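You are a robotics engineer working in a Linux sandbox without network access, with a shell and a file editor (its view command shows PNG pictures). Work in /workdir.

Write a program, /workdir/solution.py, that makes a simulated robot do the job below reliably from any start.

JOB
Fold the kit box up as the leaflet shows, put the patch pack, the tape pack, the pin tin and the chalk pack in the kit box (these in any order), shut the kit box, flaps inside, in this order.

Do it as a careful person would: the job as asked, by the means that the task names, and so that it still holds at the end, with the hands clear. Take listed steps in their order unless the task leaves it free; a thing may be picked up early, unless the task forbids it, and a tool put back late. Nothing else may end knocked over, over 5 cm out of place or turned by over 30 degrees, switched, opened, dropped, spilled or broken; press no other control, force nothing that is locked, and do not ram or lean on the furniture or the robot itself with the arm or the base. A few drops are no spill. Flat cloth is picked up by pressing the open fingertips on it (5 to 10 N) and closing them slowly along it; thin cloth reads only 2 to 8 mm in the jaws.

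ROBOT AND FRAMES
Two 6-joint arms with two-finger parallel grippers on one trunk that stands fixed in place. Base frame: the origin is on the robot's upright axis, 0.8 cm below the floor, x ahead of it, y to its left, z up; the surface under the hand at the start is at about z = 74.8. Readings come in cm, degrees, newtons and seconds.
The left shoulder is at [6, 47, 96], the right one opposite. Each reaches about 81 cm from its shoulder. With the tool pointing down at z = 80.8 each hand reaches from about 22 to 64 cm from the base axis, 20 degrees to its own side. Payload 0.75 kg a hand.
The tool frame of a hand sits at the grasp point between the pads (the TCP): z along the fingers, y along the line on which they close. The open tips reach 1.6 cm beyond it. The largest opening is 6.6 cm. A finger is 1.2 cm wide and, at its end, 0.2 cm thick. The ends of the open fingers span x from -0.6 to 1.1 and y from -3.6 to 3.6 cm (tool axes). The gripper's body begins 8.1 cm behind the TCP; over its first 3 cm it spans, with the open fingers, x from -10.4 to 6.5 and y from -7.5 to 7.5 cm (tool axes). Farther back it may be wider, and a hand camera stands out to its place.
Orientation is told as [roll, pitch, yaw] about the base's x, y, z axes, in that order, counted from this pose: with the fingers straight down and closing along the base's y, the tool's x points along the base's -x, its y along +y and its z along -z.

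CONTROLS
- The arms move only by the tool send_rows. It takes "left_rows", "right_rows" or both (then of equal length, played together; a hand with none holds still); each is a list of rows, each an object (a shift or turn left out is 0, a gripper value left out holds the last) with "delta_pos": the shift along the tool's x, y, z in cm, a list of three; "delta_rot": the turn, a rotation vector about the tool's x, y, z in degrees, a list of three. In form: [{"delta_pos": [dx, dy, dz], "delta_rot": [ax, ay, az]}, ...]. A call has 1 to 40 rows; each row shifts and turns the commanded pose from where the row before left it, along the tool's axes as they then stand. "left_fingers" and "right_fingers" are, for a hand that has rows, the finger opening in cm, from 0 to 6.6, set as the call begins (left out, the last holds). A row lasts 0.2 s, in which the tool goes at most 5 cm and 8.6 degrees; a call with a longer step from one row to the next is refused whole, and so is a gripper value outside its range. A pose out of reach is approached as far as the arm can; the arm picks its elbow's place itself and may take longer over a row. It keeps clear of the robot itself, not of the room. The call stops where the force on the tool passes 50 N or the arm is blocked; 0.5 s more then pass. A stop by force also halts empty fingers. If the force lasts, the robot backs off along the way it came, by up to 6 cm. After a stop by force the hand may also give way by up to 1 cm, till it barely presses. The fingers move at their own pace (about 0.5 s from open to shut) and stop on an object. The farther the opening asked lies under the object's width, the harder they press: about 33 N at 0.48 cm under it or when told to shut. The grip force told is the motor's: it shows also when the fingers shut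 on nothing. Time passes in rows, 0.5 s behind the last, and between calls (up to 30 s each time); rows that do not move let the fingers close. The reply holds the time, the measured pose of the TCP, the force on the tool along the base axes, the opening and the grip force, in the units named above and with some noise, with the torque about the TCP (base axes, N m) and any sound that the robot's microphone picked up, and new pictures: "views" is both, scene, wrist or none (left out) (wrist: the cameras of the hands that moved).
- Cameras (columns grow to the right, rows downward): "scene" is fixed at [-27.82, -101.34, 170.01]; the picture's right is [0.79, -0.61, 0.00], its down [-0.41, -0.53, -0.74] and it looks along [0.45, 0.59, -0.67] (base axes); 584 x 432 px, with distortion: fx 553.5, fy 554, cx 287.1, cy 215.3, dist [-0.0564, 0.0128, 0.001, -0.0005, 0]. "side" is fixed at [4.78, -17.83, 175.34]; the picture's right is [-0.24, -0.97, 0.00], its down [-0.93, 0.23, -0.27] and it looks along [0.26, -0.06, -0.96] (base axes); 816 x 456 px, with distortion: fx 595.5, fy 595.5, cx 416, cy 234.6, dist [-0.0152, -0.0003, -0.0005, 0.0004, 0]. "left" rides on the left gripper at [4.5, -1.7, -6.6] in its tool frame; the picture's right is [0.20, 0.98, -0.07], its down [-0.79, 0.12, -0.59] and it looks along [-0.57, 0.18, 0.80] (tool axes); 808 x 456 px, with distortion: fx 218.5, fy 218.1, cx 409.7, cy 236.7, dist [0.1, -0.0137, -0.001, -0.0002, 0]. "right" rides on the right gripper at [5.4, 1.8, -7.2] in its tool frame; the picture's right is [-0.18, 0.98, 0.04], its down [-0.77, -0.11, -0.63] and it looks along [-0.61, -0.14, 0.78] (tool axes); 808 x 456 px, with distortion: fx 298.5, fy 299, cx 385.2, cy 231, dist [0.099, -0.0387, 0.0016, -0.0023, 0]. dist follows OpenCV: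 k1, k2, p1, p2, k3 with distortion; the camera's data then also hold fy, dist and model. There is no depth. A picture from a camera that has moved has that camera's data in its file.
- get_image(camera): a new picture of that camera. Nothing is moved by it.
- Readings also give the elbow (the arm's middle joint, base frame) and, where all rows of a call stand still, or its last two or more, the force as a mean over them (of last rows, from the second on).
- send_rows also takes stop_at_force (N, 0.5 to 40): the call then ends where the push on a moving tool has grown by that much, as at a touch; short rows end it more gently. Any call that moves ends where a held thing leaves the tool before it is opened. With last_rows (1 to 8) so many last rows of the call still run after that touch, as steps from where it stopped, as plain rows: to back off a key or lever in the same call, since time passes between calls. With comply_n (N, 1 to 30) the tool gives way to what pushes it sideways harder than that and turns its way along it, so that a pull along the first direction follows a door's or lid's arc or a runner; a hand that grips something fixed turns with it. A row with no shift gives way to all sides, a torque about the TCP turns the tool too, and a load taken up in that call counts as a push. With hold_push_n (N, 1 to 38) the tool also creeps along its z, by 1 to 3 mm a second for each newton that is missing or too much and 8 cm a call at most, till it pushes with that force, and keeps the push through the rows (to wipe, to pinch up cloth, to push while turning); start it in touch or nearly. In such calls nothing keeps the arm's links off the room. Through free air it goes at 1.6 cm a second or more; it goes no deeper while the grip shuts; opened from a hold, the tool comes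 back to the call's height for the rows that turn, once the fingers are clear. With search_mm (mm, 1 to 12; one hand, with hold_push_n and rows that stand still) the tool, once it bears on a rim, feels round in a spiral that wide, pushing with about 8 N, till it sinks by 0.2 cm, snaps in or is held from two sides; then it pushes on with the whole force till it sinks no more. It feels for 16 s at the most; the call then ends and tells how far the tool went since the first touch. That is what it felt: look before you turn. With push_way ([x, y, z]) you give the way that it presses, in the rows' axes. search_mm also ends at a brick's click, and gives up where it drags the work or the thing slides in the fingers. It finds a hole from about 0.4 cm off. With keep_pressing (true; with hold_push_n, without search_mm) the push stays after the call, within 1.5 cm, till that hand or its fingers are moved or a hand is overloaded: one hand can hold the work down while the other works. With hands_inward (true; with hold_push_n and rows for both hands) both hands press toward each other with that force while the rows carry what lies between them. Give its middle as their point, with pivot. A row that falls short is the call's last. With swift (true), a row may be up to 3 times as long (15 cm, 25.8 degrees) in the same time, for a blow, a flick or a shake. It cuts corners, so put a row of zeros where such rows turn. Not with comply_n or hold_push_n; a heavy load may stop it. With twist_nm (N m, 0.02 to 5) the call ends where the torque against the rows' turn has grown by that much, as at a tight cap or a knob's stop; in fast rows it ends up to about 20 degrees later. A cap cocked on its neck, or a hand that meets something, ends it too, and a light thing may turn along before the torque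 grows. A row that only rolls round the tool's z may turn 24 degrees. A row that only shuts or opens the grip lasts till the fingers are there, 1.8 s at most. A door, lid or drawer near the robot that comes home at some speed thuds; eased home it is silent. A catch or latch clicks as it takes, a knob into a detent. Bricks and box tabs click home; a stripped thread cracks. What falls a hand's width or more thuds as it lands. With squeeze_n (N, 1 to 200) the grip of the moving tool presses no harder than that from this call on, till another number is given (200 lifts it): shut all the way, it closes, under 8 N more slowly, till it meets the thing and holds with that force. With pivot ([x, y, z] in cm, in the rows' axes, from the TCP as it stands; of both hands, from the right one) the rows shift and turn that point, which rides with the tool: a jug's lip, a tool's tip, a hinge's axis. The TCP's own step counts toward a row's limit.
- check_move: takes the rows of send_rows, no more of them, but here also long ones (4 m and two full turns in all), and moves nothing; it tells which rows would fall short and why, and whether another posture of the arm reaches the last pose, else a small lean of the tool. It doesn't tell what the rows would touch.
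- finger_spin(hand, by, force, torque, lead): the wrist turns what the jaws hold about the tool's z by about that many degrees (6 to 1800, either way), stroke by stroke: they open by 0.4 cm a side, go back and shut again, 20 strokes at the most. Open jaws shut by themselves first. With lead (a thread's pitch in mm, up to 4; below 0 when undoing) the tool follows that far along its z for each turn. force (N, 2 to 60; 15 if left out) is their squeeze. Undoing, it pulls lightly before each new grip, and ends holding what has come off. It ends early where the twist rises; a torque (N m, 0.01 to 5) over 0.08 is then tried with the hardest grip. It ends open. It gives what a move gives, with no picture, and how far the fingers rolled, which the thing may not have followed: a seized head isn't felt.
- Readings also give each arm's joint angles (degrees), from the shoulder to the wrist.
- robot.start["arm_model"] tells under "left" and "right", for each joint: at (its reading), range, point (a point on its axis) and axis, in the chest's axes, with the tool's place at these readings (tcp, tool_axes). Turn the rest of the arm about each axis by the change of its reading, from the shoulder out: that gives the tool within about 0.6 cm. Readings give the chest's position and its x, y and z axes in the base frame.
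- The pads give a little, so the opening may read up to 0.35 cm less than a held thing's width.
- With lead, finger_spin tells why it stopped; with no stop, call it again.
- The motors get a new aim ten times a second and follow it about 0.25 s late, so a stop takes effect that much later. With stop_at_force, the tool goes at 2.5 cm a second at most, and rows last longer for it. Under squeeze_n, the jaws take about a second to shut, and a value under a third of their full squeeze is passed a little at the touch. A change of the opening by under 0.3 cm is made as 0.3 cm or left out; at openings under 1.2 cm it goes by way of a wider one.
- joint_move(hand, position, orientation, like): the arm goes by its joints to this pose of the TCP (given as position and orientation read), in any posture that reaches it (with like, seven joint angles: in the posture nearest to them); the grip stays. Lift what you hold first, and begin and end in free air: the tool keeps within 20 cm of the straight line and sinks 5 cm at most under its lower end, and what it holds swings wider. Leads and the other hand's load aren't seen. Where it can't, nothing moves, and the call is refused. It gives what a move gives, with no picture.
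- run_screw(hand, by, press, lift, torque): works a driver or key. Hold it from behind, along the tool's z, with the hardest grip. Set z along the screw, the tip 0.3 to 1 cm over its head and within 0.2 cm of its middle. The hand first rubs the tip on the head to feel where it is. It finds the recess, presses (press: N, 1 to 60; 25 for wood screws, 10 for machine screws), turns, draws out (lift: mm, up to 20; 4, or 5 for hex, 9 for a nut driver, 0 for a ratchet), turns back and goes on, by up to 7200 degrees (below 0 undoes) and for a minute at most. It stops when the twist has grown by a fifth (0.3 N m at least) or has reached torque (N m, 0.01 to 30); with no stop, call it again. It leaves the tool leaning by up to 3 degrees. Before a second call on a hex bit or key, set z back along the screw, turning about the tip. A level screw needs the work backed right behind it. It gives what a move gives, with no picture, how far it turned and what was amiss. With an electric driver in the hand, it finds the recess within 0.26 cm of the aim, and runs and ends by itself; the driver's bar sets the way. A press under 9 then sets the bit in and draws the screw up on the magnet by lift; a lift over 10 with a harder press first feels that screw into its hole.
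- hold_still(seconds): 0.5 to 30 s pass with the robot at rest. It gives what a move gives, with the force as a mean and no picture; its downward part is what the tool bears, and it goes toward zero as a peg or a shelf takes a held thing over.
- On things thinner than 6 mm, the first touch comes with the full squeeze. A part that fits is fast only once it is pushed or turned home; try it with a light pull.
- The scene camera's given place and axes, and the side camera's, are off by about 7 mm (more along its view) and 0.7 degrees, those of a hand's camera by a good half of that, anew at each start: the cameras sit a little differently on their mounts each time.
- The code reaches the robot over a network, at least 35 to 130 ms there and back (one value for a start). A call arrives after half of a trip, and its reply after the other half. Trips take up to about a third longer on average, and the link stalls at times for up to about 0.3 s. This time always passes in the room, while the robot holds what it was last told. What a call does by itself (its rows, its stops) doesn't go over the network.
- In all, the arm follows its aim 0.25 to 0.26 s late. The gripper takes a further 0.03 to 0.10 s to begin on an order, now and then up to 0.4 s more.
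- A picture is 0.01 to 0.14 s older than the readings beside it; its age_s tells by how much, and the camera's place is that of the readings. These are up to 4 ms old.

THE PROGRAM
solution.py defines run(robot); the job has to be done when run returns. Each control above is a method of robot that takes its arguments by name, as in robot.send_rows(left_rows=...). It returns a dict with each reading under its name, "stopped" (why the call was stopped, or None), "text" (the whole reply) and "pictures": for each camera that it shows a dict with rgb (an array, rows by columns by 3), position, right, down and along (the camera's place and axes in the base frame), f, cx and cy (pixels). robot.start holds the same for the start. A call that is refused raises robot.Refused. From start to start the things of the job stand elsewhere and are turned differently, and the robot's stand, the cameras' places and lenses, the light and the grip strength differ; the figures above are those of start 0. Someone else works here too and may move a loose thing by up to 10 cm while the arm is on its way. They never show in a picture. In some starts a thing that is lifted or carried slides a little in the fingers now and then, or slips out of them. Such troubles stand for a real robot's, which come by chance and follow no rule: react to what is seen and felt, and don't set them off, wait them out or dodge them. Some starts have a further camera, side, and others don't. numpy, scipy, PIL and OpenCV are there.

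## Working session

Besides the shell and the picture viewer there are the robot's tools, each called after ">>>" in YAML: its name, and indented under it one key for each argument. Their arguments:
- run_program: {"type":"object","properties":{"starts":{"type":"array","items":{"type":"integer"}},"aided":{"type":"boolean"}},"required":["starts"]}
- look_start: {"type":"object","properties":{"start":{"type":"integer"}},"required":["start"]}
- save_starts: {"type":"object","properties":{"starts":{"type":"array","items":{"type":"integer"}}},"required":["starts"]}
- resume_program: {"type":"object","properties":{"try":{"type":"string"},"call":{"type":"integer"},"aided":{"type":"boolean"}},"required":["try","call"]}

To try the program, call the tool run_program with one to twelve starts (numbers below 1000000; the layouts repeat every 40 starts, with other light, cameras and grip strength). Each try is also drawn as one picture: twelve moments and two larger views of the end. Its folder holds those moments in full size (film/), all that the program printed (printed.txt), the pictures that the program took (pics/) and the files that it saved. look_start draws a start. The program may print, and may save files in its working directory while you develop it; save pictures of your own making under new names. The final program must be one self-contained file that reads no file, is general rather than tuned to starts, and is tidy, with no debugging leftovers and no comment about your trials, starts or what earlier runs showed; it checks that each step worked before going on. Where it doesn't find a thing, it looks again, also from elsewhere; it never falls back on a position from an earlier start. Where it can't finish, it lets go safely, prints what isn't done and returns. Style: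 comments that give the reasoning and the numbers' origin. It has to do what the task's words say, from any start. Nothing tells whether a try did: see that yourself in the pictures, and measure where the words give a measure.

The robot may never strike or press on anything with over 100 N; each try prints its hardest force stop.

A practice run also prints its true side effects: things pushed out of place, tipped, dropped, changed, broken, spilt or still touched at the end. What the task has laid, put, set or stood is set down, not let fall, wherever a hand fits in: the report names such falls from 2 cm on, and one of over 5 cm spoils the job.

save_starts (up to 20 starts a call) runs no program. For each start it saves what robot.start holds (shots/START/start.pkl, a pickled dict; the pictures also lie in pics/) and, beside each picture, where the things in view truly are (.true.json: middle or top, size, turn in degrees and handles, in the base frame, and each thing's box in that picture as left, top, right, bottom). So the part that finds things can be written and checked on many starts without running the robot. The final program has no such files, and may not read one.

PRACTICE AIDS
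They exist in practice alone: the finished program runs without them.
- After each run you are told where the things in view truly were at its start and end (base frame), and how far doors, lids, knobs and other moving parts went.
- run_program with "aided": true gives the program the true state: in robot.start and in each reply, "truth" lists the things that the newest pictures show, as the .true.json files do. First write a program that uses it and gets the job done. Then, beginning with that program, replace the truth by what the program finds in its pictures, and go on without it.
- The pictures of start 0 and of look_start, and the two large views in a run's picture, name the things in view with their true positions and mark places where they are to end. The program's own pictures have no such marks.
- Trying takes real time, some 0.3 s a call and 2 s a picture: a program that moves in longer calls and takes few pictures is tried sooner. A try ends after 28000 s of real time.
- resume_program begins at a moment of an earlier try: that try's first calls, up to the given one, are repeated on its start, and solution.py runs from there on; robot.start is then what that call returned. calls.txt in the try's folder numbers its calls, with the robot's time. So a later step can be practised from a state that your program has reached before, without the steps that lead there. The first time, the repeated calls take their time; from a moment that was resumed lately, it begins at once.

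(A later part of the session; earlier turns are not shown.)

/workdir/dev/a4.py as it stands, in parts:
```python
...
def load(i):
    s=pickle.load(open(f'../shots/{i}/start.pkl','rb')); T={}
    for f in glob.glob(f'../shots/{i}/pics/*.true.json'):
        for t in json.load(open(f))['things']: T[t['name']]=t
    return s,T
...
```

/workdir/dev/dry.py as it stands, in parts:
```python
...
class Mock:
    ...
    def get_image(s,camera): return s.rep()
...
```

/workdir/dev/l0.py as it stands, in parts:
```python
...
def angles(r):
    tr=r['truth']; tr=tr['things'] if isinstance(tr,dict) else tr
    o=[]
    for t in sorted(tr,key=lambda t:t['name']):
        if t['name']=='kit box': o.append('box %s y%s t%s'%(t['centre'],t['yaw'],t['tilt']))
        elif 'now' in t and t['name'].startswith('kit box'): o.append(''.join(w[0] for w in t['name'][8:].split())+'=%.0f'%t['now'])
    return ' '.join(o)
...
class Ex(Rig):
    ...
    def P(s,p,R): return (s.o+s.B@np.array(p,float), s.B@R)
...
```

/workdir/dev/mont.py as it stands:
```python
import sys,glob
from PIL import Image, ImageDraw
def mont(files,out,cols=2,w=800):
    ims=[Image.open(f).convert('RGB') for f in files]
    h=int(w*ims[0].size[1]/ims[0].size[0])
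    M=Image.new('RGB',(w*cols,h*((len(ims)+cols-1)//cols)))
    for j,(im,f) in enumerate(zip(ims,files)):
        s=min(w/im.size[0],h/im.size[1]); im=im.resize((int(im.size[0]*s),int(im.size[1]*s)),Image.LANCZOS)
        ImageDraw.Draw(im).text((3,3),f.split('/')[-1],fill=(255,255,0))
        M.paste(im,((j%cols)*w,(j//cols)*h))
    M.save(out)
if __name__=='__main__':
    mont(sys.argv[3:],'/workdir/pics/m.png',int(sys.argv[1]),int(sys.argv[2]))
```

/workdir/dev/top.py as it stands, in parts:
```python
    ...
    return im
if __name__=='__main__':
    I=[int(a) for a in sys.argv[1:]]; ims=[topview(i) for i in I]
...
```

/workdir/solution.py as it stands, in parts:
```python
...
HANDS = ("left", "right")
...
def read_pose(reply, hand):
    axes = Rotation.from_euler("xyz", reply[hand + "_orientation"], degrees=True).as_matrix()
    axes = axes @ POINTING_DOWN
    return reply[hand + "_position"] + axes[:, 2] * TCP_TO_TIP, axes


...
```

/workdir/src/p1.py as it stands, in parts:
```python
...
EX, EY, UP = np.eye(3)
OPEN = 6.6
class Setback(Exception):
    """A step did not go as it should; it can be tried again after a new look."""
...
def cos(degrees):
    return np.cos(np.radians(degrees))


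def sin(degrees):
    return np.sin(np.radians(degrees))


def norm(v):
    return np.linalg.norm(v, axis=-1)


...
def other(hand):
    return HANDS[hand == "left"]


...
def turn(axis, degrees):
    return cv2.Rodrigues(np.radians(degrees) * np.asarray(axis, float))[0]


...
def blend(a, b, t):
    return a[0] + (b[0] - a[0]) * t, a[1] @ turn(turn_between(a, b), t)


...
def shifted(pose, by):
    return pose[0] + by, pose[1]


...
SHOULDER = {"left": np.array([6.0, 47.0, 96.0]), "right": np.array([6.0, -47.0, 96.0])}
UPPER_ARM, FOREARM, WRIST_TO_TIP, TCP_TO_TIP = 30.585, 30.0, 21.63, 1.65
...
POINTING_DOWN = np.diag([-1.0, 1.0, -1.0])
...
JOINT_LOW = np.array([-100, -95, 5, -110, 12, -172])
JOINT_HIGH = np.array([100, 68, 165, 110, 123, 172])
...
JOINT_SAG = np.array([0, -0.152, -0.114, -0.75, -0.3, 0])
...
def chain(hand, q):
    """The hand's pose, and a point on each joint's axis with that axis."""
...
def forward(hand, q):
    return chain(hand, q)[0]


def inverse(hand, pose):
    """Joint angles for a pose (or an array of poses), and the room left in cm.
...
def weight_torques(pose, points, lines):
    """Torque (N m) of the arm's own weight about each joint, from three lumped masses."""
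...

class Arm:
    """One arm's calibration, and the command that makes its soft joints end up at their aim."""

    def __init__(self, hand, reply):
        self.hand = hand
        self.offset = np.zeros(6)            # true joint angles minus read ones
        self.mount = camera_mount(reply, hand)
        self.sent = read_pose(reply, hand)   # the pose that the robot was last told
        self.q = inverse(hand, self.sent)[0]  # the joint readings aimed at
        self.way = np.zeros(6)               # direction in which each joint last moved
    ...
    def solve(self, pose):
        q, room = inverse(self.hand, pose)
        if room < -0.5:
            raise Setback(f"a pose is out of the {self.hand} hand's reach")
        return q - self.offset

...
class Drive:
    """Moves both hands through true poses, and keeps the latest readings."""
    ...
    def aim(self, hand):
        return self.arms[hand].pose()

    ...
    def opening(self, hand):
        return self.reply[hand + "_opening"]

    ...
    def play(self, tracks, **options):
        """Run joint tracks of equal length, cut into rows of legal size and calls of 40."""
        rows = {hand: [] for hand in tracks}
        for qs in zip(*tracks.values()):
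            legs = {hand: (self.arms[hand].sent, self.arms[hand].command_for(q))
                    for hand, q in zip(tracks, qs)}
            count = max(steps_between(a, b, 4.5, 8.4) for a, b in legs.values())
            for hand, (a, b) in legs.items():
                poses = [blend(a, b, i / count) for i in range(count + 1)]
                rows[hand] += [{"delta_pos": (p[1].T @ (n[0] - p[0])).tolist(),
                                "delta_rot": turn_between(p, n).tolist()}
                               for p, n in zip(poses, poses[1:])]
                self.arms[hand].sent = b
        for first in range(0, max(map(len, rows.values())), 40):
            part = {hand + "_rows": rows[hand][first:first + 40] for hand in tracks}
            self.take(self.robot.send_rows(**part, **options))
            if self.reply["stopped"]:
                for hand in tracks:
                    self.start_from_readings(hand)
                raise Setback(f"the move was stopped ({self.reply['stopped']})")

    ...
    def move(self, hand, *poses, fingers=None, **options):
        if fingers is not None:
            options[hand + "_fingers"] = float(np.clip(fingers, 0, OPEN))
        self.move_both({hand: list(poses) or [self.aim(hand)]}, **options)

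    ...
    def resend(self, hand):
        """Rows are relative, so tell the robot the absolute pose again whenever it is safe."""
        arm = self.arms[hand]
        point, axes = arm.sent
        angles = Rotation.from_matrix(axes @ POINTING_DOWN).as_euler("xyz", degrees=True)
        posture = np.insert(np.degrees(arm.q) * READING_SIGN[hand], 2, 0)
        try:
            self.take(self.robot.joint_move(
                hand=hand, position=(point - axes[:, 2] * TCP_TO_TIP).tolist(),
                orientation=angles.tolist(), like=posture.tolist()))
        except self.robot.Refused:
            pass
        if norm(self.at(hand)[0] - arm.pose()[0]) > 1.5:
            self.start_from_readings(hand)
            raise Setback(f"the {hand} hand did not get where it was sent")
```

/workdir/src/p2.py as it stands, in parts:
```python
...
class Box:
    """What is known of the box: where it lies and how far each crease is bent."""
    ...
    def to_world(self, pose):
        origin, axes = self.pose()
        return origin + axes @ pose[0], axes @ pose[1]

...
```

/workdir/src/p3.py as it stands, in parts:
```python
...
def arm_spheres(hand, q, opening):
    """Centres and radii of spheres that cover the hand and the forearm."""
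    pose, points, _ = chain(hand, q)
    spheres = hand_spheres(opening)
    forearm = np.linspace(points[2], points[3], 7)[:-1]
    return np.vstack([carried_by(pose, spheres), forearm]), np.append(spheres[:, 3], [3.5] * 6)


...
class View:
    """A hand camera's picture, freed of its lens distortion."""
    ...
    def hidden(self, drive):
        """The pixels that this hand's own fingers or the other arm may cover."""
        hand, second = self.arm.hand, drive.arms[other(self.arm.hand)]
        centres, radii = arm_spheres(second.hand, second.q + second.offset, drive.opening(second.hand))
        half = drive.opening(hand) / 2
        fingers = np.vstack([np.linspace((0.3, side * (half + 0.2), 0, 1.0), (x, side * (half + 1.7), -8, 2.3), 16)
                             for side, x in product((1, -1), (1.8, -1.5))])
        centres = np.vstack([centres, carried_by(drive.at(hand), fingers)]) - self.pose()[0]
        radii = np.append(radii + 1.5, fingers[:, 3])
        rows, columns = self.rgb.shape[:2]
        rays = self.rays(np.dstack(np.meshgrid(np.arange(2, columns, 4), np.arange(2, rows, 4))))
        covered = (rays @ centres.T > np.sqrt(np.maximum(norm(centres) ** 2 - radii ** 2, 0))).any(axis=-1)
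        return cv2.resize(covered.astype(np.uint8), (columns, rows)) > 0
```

View /workdir/pics/m.png

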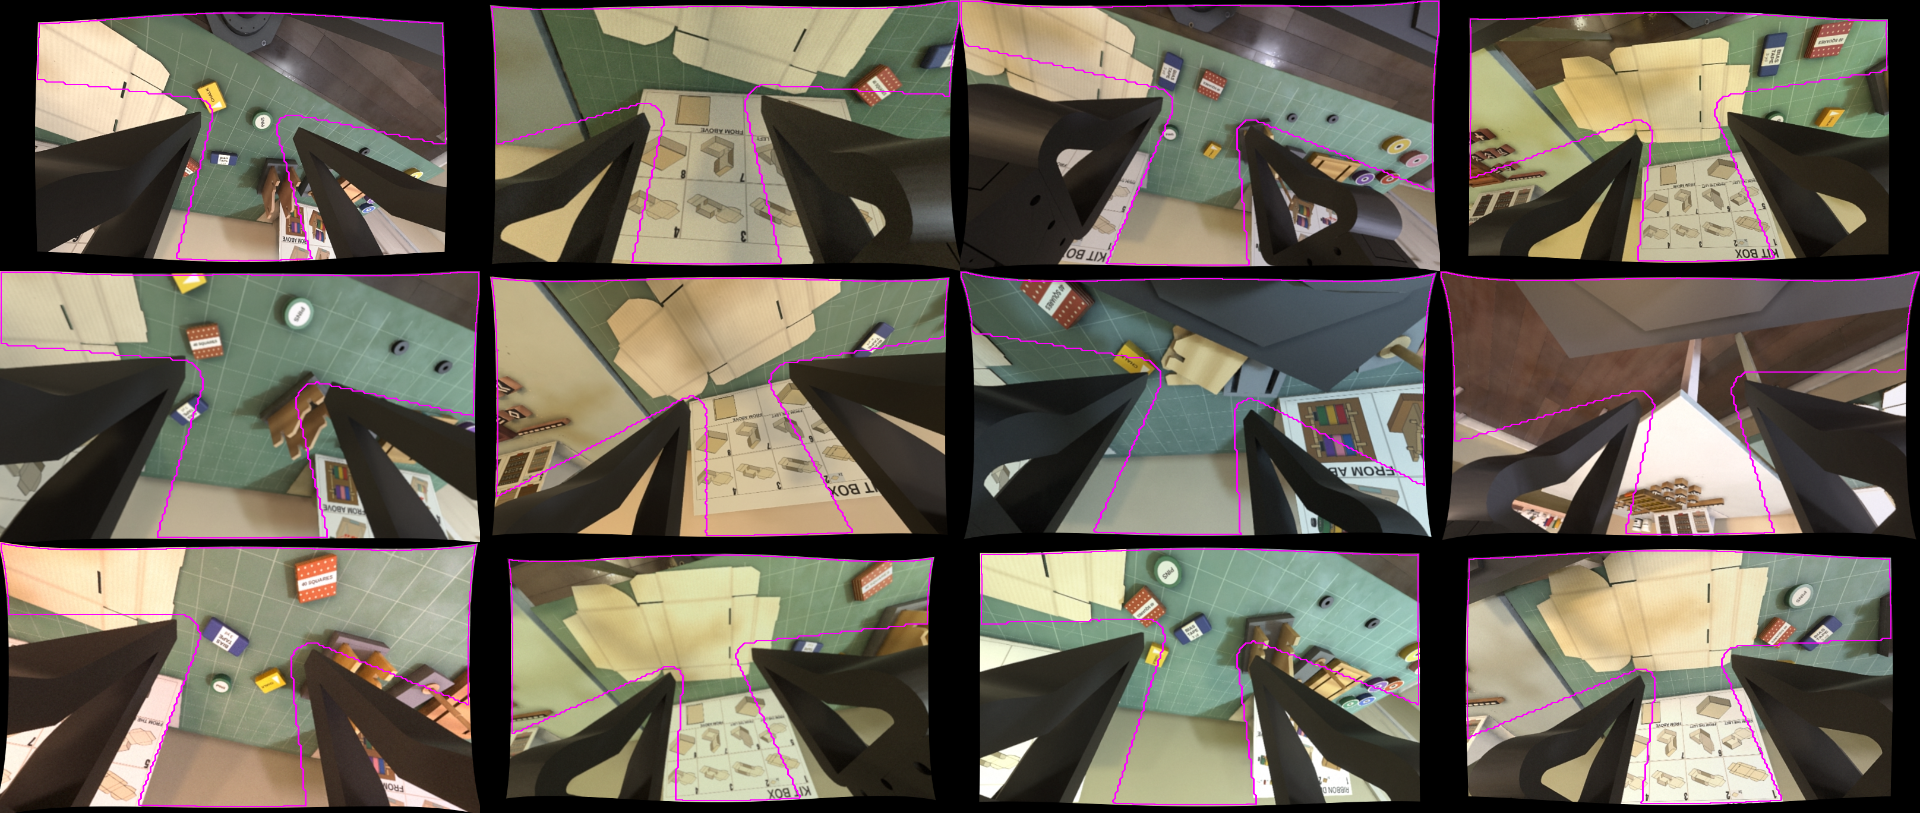

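```bash
cd /workdir; sed -i 's/(1.8, -1.5))\])/(1.4, -1.5))])/' src/p3.py; cat > /tmp/c5.py <<'E'
import pickle,json,glob,numpy as np
for i in range(40):
    T={}
    for f in glob.glob(f'shots/{i}/pics/*.true.json'):
        for t in json.load(open(f))['things']: T[t['name']]=t
    b=T['kit box']; l=T['leaflet']; a=np.radians(l['yaw']+90); R=np.array([[np.cos(a),-np.sin(a)],[np.sin(a),np.cos(a)]])
    def L(p): return tuple(int(round(x)) for x in (np.array(p[:2])-l['centre'][:2])@R+[9.65,0])
    print(i,'box',[round(x) for x in b['centre'][:2]],round((b['yaw'])%360-180),'leaf',round(l['yaw']+90),'| rob',L([0,0]),'box',L(b['centre']),*[L(T[n]['centre']) if n in T else None for n in ('patch pack','tape pack','pin tin','chalk pack')])
E
python3 /tmp/c5.py | tr -d ' ' | sed 's/box/ box/g;s/leaf/ leaf/'
```

```text
0 box[37,-32]-23 leaf-10|rob(-58,27) box(-16,2)(-3,25)(-9,35)(-24,39)(-25,27)
1 box[36,-26]-15 leaf-12|rob(-57,13) box(-16,-5)(-7,37)(-12,30)(-29,25)(-20,17)Traceback (most recent call last):
  File "/tmp/c5.py", line 6, in <module>
    b=T['kit box']; l=T['leaflet']; a=np.radians(l['yaw']+90); R=np.array([[np.cos(a),-np.sin(a)],[np.sin(a),np.cos(a)]])
                      ~^^^^^^^^^^^
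KeyError: 'leaflet'
```

```bash
cd /workdir; sed -i "s/    b=T\['kit box'\]; l=T/    if 'leaflet' not in T: print(i,'-'); continue\n    b=T['kit box']; l=T/" /tmp/c5.py; python3 /tmp/c5.py | tr -d ' ' | sed 's/box/ box/g;s/leaf/ leaf/'; python3 dev/mont.py 3 640 shots/{2,4,13,16,26,35}/pics/*side.png
```

```text
0 box[37,-32]-23 leaf-10|rob(-58,27) box(-16,2)(-3,25)(-9,35)(-24,39)(-25,27)
1 box[36,-26]-15 leaf-12|rob(-57,13) box(-16,-5)(-7,37)(-12,30)(-29,25)(-20,17)
2-
3-
4-
5-
6-
7-
8-
9-
10-
11 box[39,-27]9 leaf-8|rob(-61,20) box(-20,-2)(-21,29)(-5,29)(-30,42)(-30,23)
12 box[28,-22]-16 leaf-10|rob(-54,21) box(-22,4)(-18,50)(-9,27)(-16,35)(-24,44)
13 box[40,-3]24 leaf34|rob(-58,-60) box(-26,-85)(-21,-49)(-4,-56)(-28,-58)(-11,-44)
14-
15 box[35,-26]-8 leaf-13|rob(-60,17) box(-20,-1)(-29,47)(-25,26)(-9,38)(-16,30)
16-
17-
18 box[34,-21]-26 leaf-14|rob(-55,6) box(-16,-6)(-21,23)(-10,19)(-25,41)(-7,28)
19-
20-
21-
22-
23-
24-
25-
26-
27-
28-
29-
30-
31-
32-
33-
34 box[29,-17]-3 leaf-15|rob(-56,6) box(-23,-3)(-5,21)(-28,24)(2,33)(-27,35)
35-
36-
37-
38-
39-
```

View /workdir/pics/m.png

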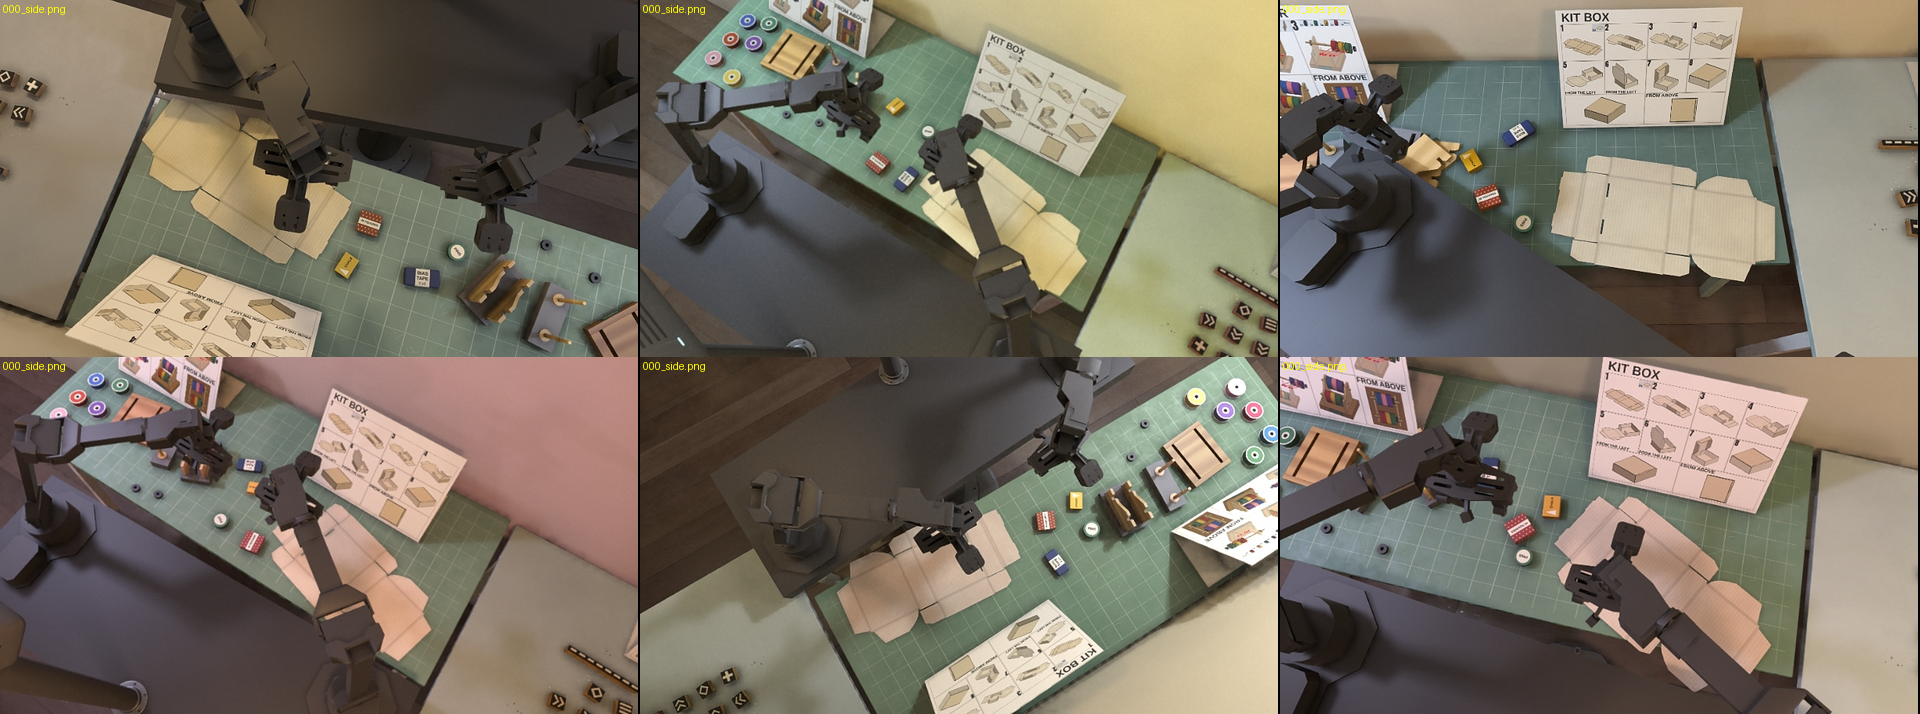

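```bash
cd /workdir; cat > src/p5.py <<'E'
# ---------------------------------------------------------------- moving about

def bearing_from(hand, point):
    away = point - SHOULDER[hand]
    return np.degrees(np.arctan2(away[1], away[0]))


def leaning(bearing, tilt, heading):
    """Tool axes with the fingers tilted towards `bearing` and the camera facing `heading`."""
    return turn([sin(bearing), -cos(bearing), 0], tilt) @ turn(UP, heading) @ POINTING_DOWN


def platform_gap(points):
    """Distance to the slab that carries the arms (x under 18, z 77 to 84, from check_move)."""
    ahead, off_level = points[..., 0] - 18, np.abs(points[..., 2] - 80.5) - 3.5
    return np.where((ahead > 0) & (off_level > 0), np.hypot(ahead, off_level), np.maximum(ahead, off_level))


def spheres_gap(a, b):
    return (norm(a[0][:, None] - b[0]) - a[1][:, None] - b[1]).min()


class Pilot:
    """Takes the hands through free air and points their cameras."""

    # Drawn in above the robot's platform, out of the other hand's way and sight.
    REST = {"left": (np.array([27.0, 38, 104]), POINTING_DOWN),
            "right": (np.array([27.0, -42, 104]), POINTING_DOWN)}

    def __init__(self, drive, scene):
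        self.drive, self.scene = drive, scene

    def gap(self, hand, track, opening):
        """The least room that the arm has along a joint track."""
        second = self.drive.arms[other(hand)]
        centres, radii = map(np.concatenate, zip(*(
            arm_spheres(hand, q + self.drive.arms[hand].offset, opening) for q in track)))
        beside = arm_spheres(second.hand, second.q + second.offset, self.drive.opening(second.hand))
        return min(self.scene.gap(centres, radii), spheres_gap((centres, radii), beside))

    def route(self, hand, pose, opening):
        """The lowest clear joint track to a pose; leaning the upper arm back lifts it."""
        start, goal = self.drive.arms[hand].q, self.drive.arms[hand].solve(pose)
        wanted = min(2.5, self.gap(hand, [start, goal], opening) - 0.2)
        routes = []
        for lean, draw in ((0, 0), (7, 0), (9, 5), (15, 0), (20, 12), (28, 0), (38, 22), (50, 15)):
            lift = np.radians([0, -lean, draw, 0, 0, 0])
            lifted = [np.clip(q + lift, np.radians(JOINT_LOW - 2), np.radians(JOINT_HIGH + 2)) for q in (start, goal)]
            corners = [start] + lifted * (lean > 0) + [goal]
            track = [a + (b - a) * t for a, b in zip(corners, corners[1:])
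                     for t in np.linspace(0, 1, 2 + int(np.degrees(norm((b - a) * [2, 2, 2, 1, 1, 1])) / 8))[1:]]
            routes.append((self.gap(hand, track, opening), track))
            if routes[-1][0] >= wanted:
                return track
        gap, track = max(routes, key=lambda route: route[0])
        return track if gap > min(wanted, 0.5) - 0.5 else None

    def travel(self, hand, pose, fingers=None, **options):
        widest = max(self.drive.opening(hand), fingers or 0)
        track = self.route(hand, pose, widest)
        if track is None and pose is not self.REST[hand] and not self.drive.arms[other(hand)].force.any():
            self.park(other(hand))
            track = self.route(hand, pose, widest)
        if track is None:
            raise Setback(f"the {hand} hand has no free way")
        if fingers is not None:
            options[hand + "_fingers"] = fingers
        self.drive.play({hand: track + track[-1:]}, **options)

    def park(self, hand):
        if norm(self.drive.aim(hand)[0] - self.REST[hand][0]) > 4:
            self.travel(hand, self.REST[hand])

    def view_from(self, hand, pose):
        self.travel(hand, pose, OPEN)
        self.drive.resend(hand)
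        self.drive.move(hand, views="wrist")
        return View(self.drive, hand)

    def viewpoints(self, hand, target, distances, headings):
        """Free poses from which the fingers point at a target: it then shows above them."""
        bearing, found = bearing_from(hand, target), []
        for distance, tilt, swing, heading in product(distances, (0, 18, 35, 50), (0, 50, -50), headings):
            axes = leaning(bearing + swing, tilt, heading)
            pose = target - axes[:, 2] * distance, axes
            q, room = inverse(hand, pose)
            if (tilt or not swing) and room > 1 and self.gap(hand, [q], OPEN) > 3:
                found.append(pose)
        return found


def most_varied(hand, poses, count):
    """So many of the poses that differ most in their joint angles, sorted by wrist roll."""
    joints = np.array([inverse(hand, pose)[0] for pose in poses]) * [2, 2, 2, 1.5, 2, 1]
    chosen = [0]
    while len(chosen) < min(count, len(poses)):
        chosen.append(norm(joints[:, None] - joints[chosen]).min(axis=1).argmax())
    return [poses[i] for i in sorted(chosen, key=lambda i: joints[i, 5])]


E
cat > dev/s1.py <<'E'
class Scene:
    def gap(self, centres, radii): return (np.minimum(platform_gap(centres), centres[:,2]-76)-radii).min()
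def run(robot):
    import pickle,time
    d=Drive(robot); P=Pilot(d,Scene()); V=[]; t0=time.time()
    T={t['name']:t for t in robot.start['truth']}
    b=T['kit box']; box=Box(74); box.place=np.array(b['centre'][:2]+[b['yaw']-180])
    for hand,L in (('left',[(27,5,0,-10),(38,12,18,-20),(40,30,18,0),(27,33,0,10)]),('right',[(27,-10,0,10),(38,-15,18,0),(40,-45,12,-15),(27,-55,0,-15),(27,-33,0,0)])):
        for x,y,t,h in L: V.append(P.view_from(hand,(np.array([x,y,110.]),leaning(h,t,h))))
        P.park(hand)
    for hand,L in (('left',[(5,8)]),('right',[(-16,3),(2,7)])):
        for Y,n in L:
            c=P.viewpoints(hand,box.to_world((EY*Y,np.eye(3)))[0],(10,17,24),range(-180,180,30)); print(hand,len(c))
            for p in most_varied(hand,c,n): V.append(P.view_from(hand,p))
        P.park(hand)
    for c in ('scene','left','right'): T.update({t['name']:t for t in robot.get_image(camera=c)['truth']})
    pickle.dump(([dict(v.__dict__,arm=v.arm.hand) for v in V],{h:a.mount for h,a in d.arms.items()},T),open('views.pkl','wb')); print(d.reply['t'],time.time()-t0)
E
cat src/p1.py src/p2.py src/p3.py src/p5.py dev/s1.py > solution.py; cat dev/dry.py
```

```text
# kinematics-only stand-in for the robot: catches reach and row-limit errors before a real try
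import sys,runpy,json,glob,io,contextlib,os
from l0 import *
from a4 import load
class Mock:
    class Refused(Exception): pass
    def __init__(s,i):
        s.start,T=load(i); s.start['truth']=list(T.values()); s.c={h:(np.array(s.start[h+'_position']),R_DOWN) for h in SH}; s.q={h:joints(h,s.start) for h in SH}; s.op={h:6.6 for h in SH}; s.n=0; s.t=0
    def rep(s):
        r=dict(s.start); r['text']='t: 0'; s.n+=1
        for h in SH:
            r[h+'_position']=list(s.c[h][0]); r[h+'_orientation']=list(R2rpy(s.c[h][1])); q=np.degrees(s.q[h])*([-1,1,1,-1,1,-1] if h=='left' else 1); r[h+'_joint angles']=list(np.insert(q,2,0)); r[h+'_opening']=s.op[h]
        return r
    def set(s,h,p,R):
        q=ik(h,p,R,s.q[h]); assert q is not None,'reach'
        d=np.degrees(q)
        if (d<[-175,-104,2,-175,-105,-175]).any() or (d>[175,70,178,175,126,175]).any(): print('LIMIT call',s.n+1,h,d,file=sys.stderr)
        if np.degrees(np.abs(q-s.q[h])).max()>25: print('JUMP call',s.n+1,h,d,file=sys.stderr)
        s.c[h]=(p,R); s.q[h]=q
    def joint_move(s,hand,position,orientation,like=None): s.set(hand,np.array(position),rpy2R(orientation)); return s.rep()
    def send_rows(s,**k):
        for h in SH:
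            s.op[h]=max(0.2,k.get(h+'_fingers',s.op[h]))
            for r in k.get(h+'_rows',[]):
                assert np.linalg.norm(r['delta_pos'])<=5 and np.linalg.norm(r['delta_rot'])<=8.6,r
                p,R=s.c[h]; s.set(h,p+R@r['delta_pos'],R@Rot.from_rotvec(np.radians(r['delta_rot'])).as_matrix())
        s.t+=0.6+0.2*len(k.get('left_rows',k.get('right_rows')))
        return s.rep()
    def get_image(s,camera): return s.rep()
    def hold_still(s,seconds): return s.rep()
m=Mock(int(sys.argv[1])); G=runpy.run_path('../solution.py'); f=G['run']
if G['WARM']: W=pickle.loads(G['WARM']); m.c=dict(W['cmd']); m.q=dict(W['q'])
pass; os.chdir('/tmp')
with contextlib.redirect_stdout(io.StringIO()): f(m)
print('dry ok',m.n,'calls',int(m.t),'s')
```

```bash
cd /workdir; cat > dev/mock.py <<'E'
# kinematics-only stand-in for the robot (src code). usage: python3 dev/mock.py start...
import sys,json,glob,pickle,os
def load(i):
    s=pickle.load(open(f'/workdir/shots/{i}/start.pkl','rb')); T={}
    for f in glob.glob(f'/workdir/shots/{i}/pics/*.true.json'):
        for t in json.load(open(f))['things']: T[t['name']]=t
    return s,T
class Mock:
    class Refused(Exception): pass
    def __init__(s,i):
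        s.start,T=load(i); s.T=T; s.start['truth']=list(T.values()); s.c={h:read_pose(s.start,h) for h in HANDS}; s.op={h:6.6 for h in HANDS}; s.n=0; s.t=0
    def rep(s):
        r=dict(s.start); r['text']='t: 0'; s.n+=1; r['t']=s.t
        for h in HANDS:
            p,R=s.c[h]; r[h+'_position']=list(p-R[:,2]*1.65); r[h+'_orientation']=list(Rotation.from_matrix(R@POINTING_DOWN).as_euler('xyz',degrees=True)); r[h+'_opening']=s.op[h]
        return r
    def joint_move(s,hand,position,orientation,like=None):
        n=read_pose({hand+'_position':np.array(position),hand+'_orientation':orientation},hand)
        if norm(n[0]-s.c[hand][0])>0.05: print('SYNC',norm(n[0]-s.c[hand][0]))
        s.c[hand]=n; s.t+=1; return s.rep()
    def send_rows(s,**k):
        for h in HANDS:
            s.op[h]=max(0.2,k.get(h+'_fingers',s.op[h]))
            for r in k.get(h+'_rows',[]):
                assert norm(r['delta_pos'])<=5 and norm(r['delta_rot'])<=8.6,r
                p,R=s.c[h]; p=p-R[:,2]*1.65+R@r['delta_pos']; R=R@turn(r['delta_rot'],1); s.c[h]=(p+R[:,2]*1.65,R)
        s.t+=0.6+0.2*len(k.get('left_rows',k.get('right_rows')))
        return s.rep()
    def get_image(s,camera): return s.rep()
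    def hold_still(s,seconds): s.t+=seconds; return s.rep()
if __name__=='__main__':
    exec(open('/workdir/solution.py').read()); os.chdir('/tmp')
    for a in sys.argv[1:]: m=Mock(int(a)); run(m); print('dry ok',m.n,'calls',int(m.t),'s')
E
python3 dev/mock.py 0 13 35 2>&1 | cut -c1-200 | uniq -c | head -40
```

```text
      1 SYNC 0.10110163458734532
      1 Traceback (most recent call last):
      1   File "/workdir/dev/mock.py", line 33, in <module>
      1     for a in sys.argv[1:]: m=Mock(int(a)); run(m); print('dry ok',m.n,'calls',int(m.t),'s')
      1                                            ~~~^^^
      1   File "<string>", line 676, in run
      1   File "<string>", line 643, in view_from
      1   File "<string>", line 365, in resend
      1 Setback: the left hand did not get where it was sent
```

```bash
cd /workdir; python3 - <<'E'
s=open('/workdir/src/p1.py').read()
s=s.replace("poses = [blend(a, b, i / count) for i in range(count + 1)]","poses = [tool_centre(blend(a, b, i / count)) for i in range(count + 1)]")
s=s.replace('''class Arm:
    """One arm's''','''def tool_centre(pose):
    return shifted(pose, -pose[1][:, 2] * TCP_TO_TIP)


class Arm:
    """One arm's''')
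s=s.replace("        point, axes = arm.sent\n","        point, axes = tool_centre(arm.sent)\n")
s=s.replace("""                hand=hand, position=(point - axes[:, 2] * TCP_TO_TIP).tolist(),
                orientation=angles.tolist(), like=posture.tolist()))""","""                hand=hand, position=point.tolist(), orientation=angles.tolist(), like=posture.tolist()))""")
open('/workdir/src/p1.py','w').write(s)
s=open('/workdir/dev/mock.py').read()
s=s.replace("            p,R=s.c[h]; r[h+'_position']","            q=inverse(h,s.c[h])[0]; p,R=forward(h,q-np.radians(JOINT_SAG*weight_torques(*chain(h,q)))); r[h+'_position']")
open('/workdir/dev/mock.py','w').write(s)
E
cat src/p1.py src/p2.py src/p3.py src/p5.py dev/s1.py > solution.py; python3 dev/mock.py 0 13 35 4 26 34 11 23 2>&1 | cut -c1-200 | uniq -c | head -50
```

```text
      1 left 16
      1 Traceback (most recent call last):
      1   File "/workdir/dev/mock.py", line 33, in <module>
      1     for a in sys.argv[1:]: m=Mock(int(a)); run(m); print('dry ok',m.n,'calls',int(m.t),'s')
      1                                            ~~~^^^
      1   File "<string>", line 684, in run
      1   File "<string>", line 646, in view_from
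      1   File "<string>", line 368, in resend
      1 Setback: the left hand did not get where it was sent
```

```bash
cd /workdir; sed -i 's/arm.pose()\[0\]) > 1.5:/arm.pose()[0]) > 2.5:/' src/p1.py; cat src/p1.py src/p2.py src/p3.py src/p5.py dev/s1.py > solution.py; python3 dev/mock.py 0 13 35 4 26 34 11 23 2>&1 | cut -c1-200 | tr '\n' ' '
```

```text
left 16 right 202 right 246 204.00000000000006 1.3859326839447021 dry ok 93 calls 204 s left 235 right 264 right 235 210.60000000000008 1.4510548114776611 dry ok 90 calls 210 s left 217 right 228 right 253 209.40000000000006 1.4436414241790771 dry ok 91 calls 209 s left 69 right 249 right 253 210.80000000000007 1.4216675758361816 dry ok 91 calls 210 s left 160 right 211 right 230 204.20000000000007 1.3251466751098633 dry ok 90 calls 204 s left 184 right 186 right 215 206.8 1.265000343322754 dry ok 91 calls 206 s left 33 right 257 right 245 205.20000000000005 1.2064316272735596 dry ok 91 calls 205 s left 236 right 226 right 245 205.8 1.2686984539031982 dry ok 90 calls 205 s 
```

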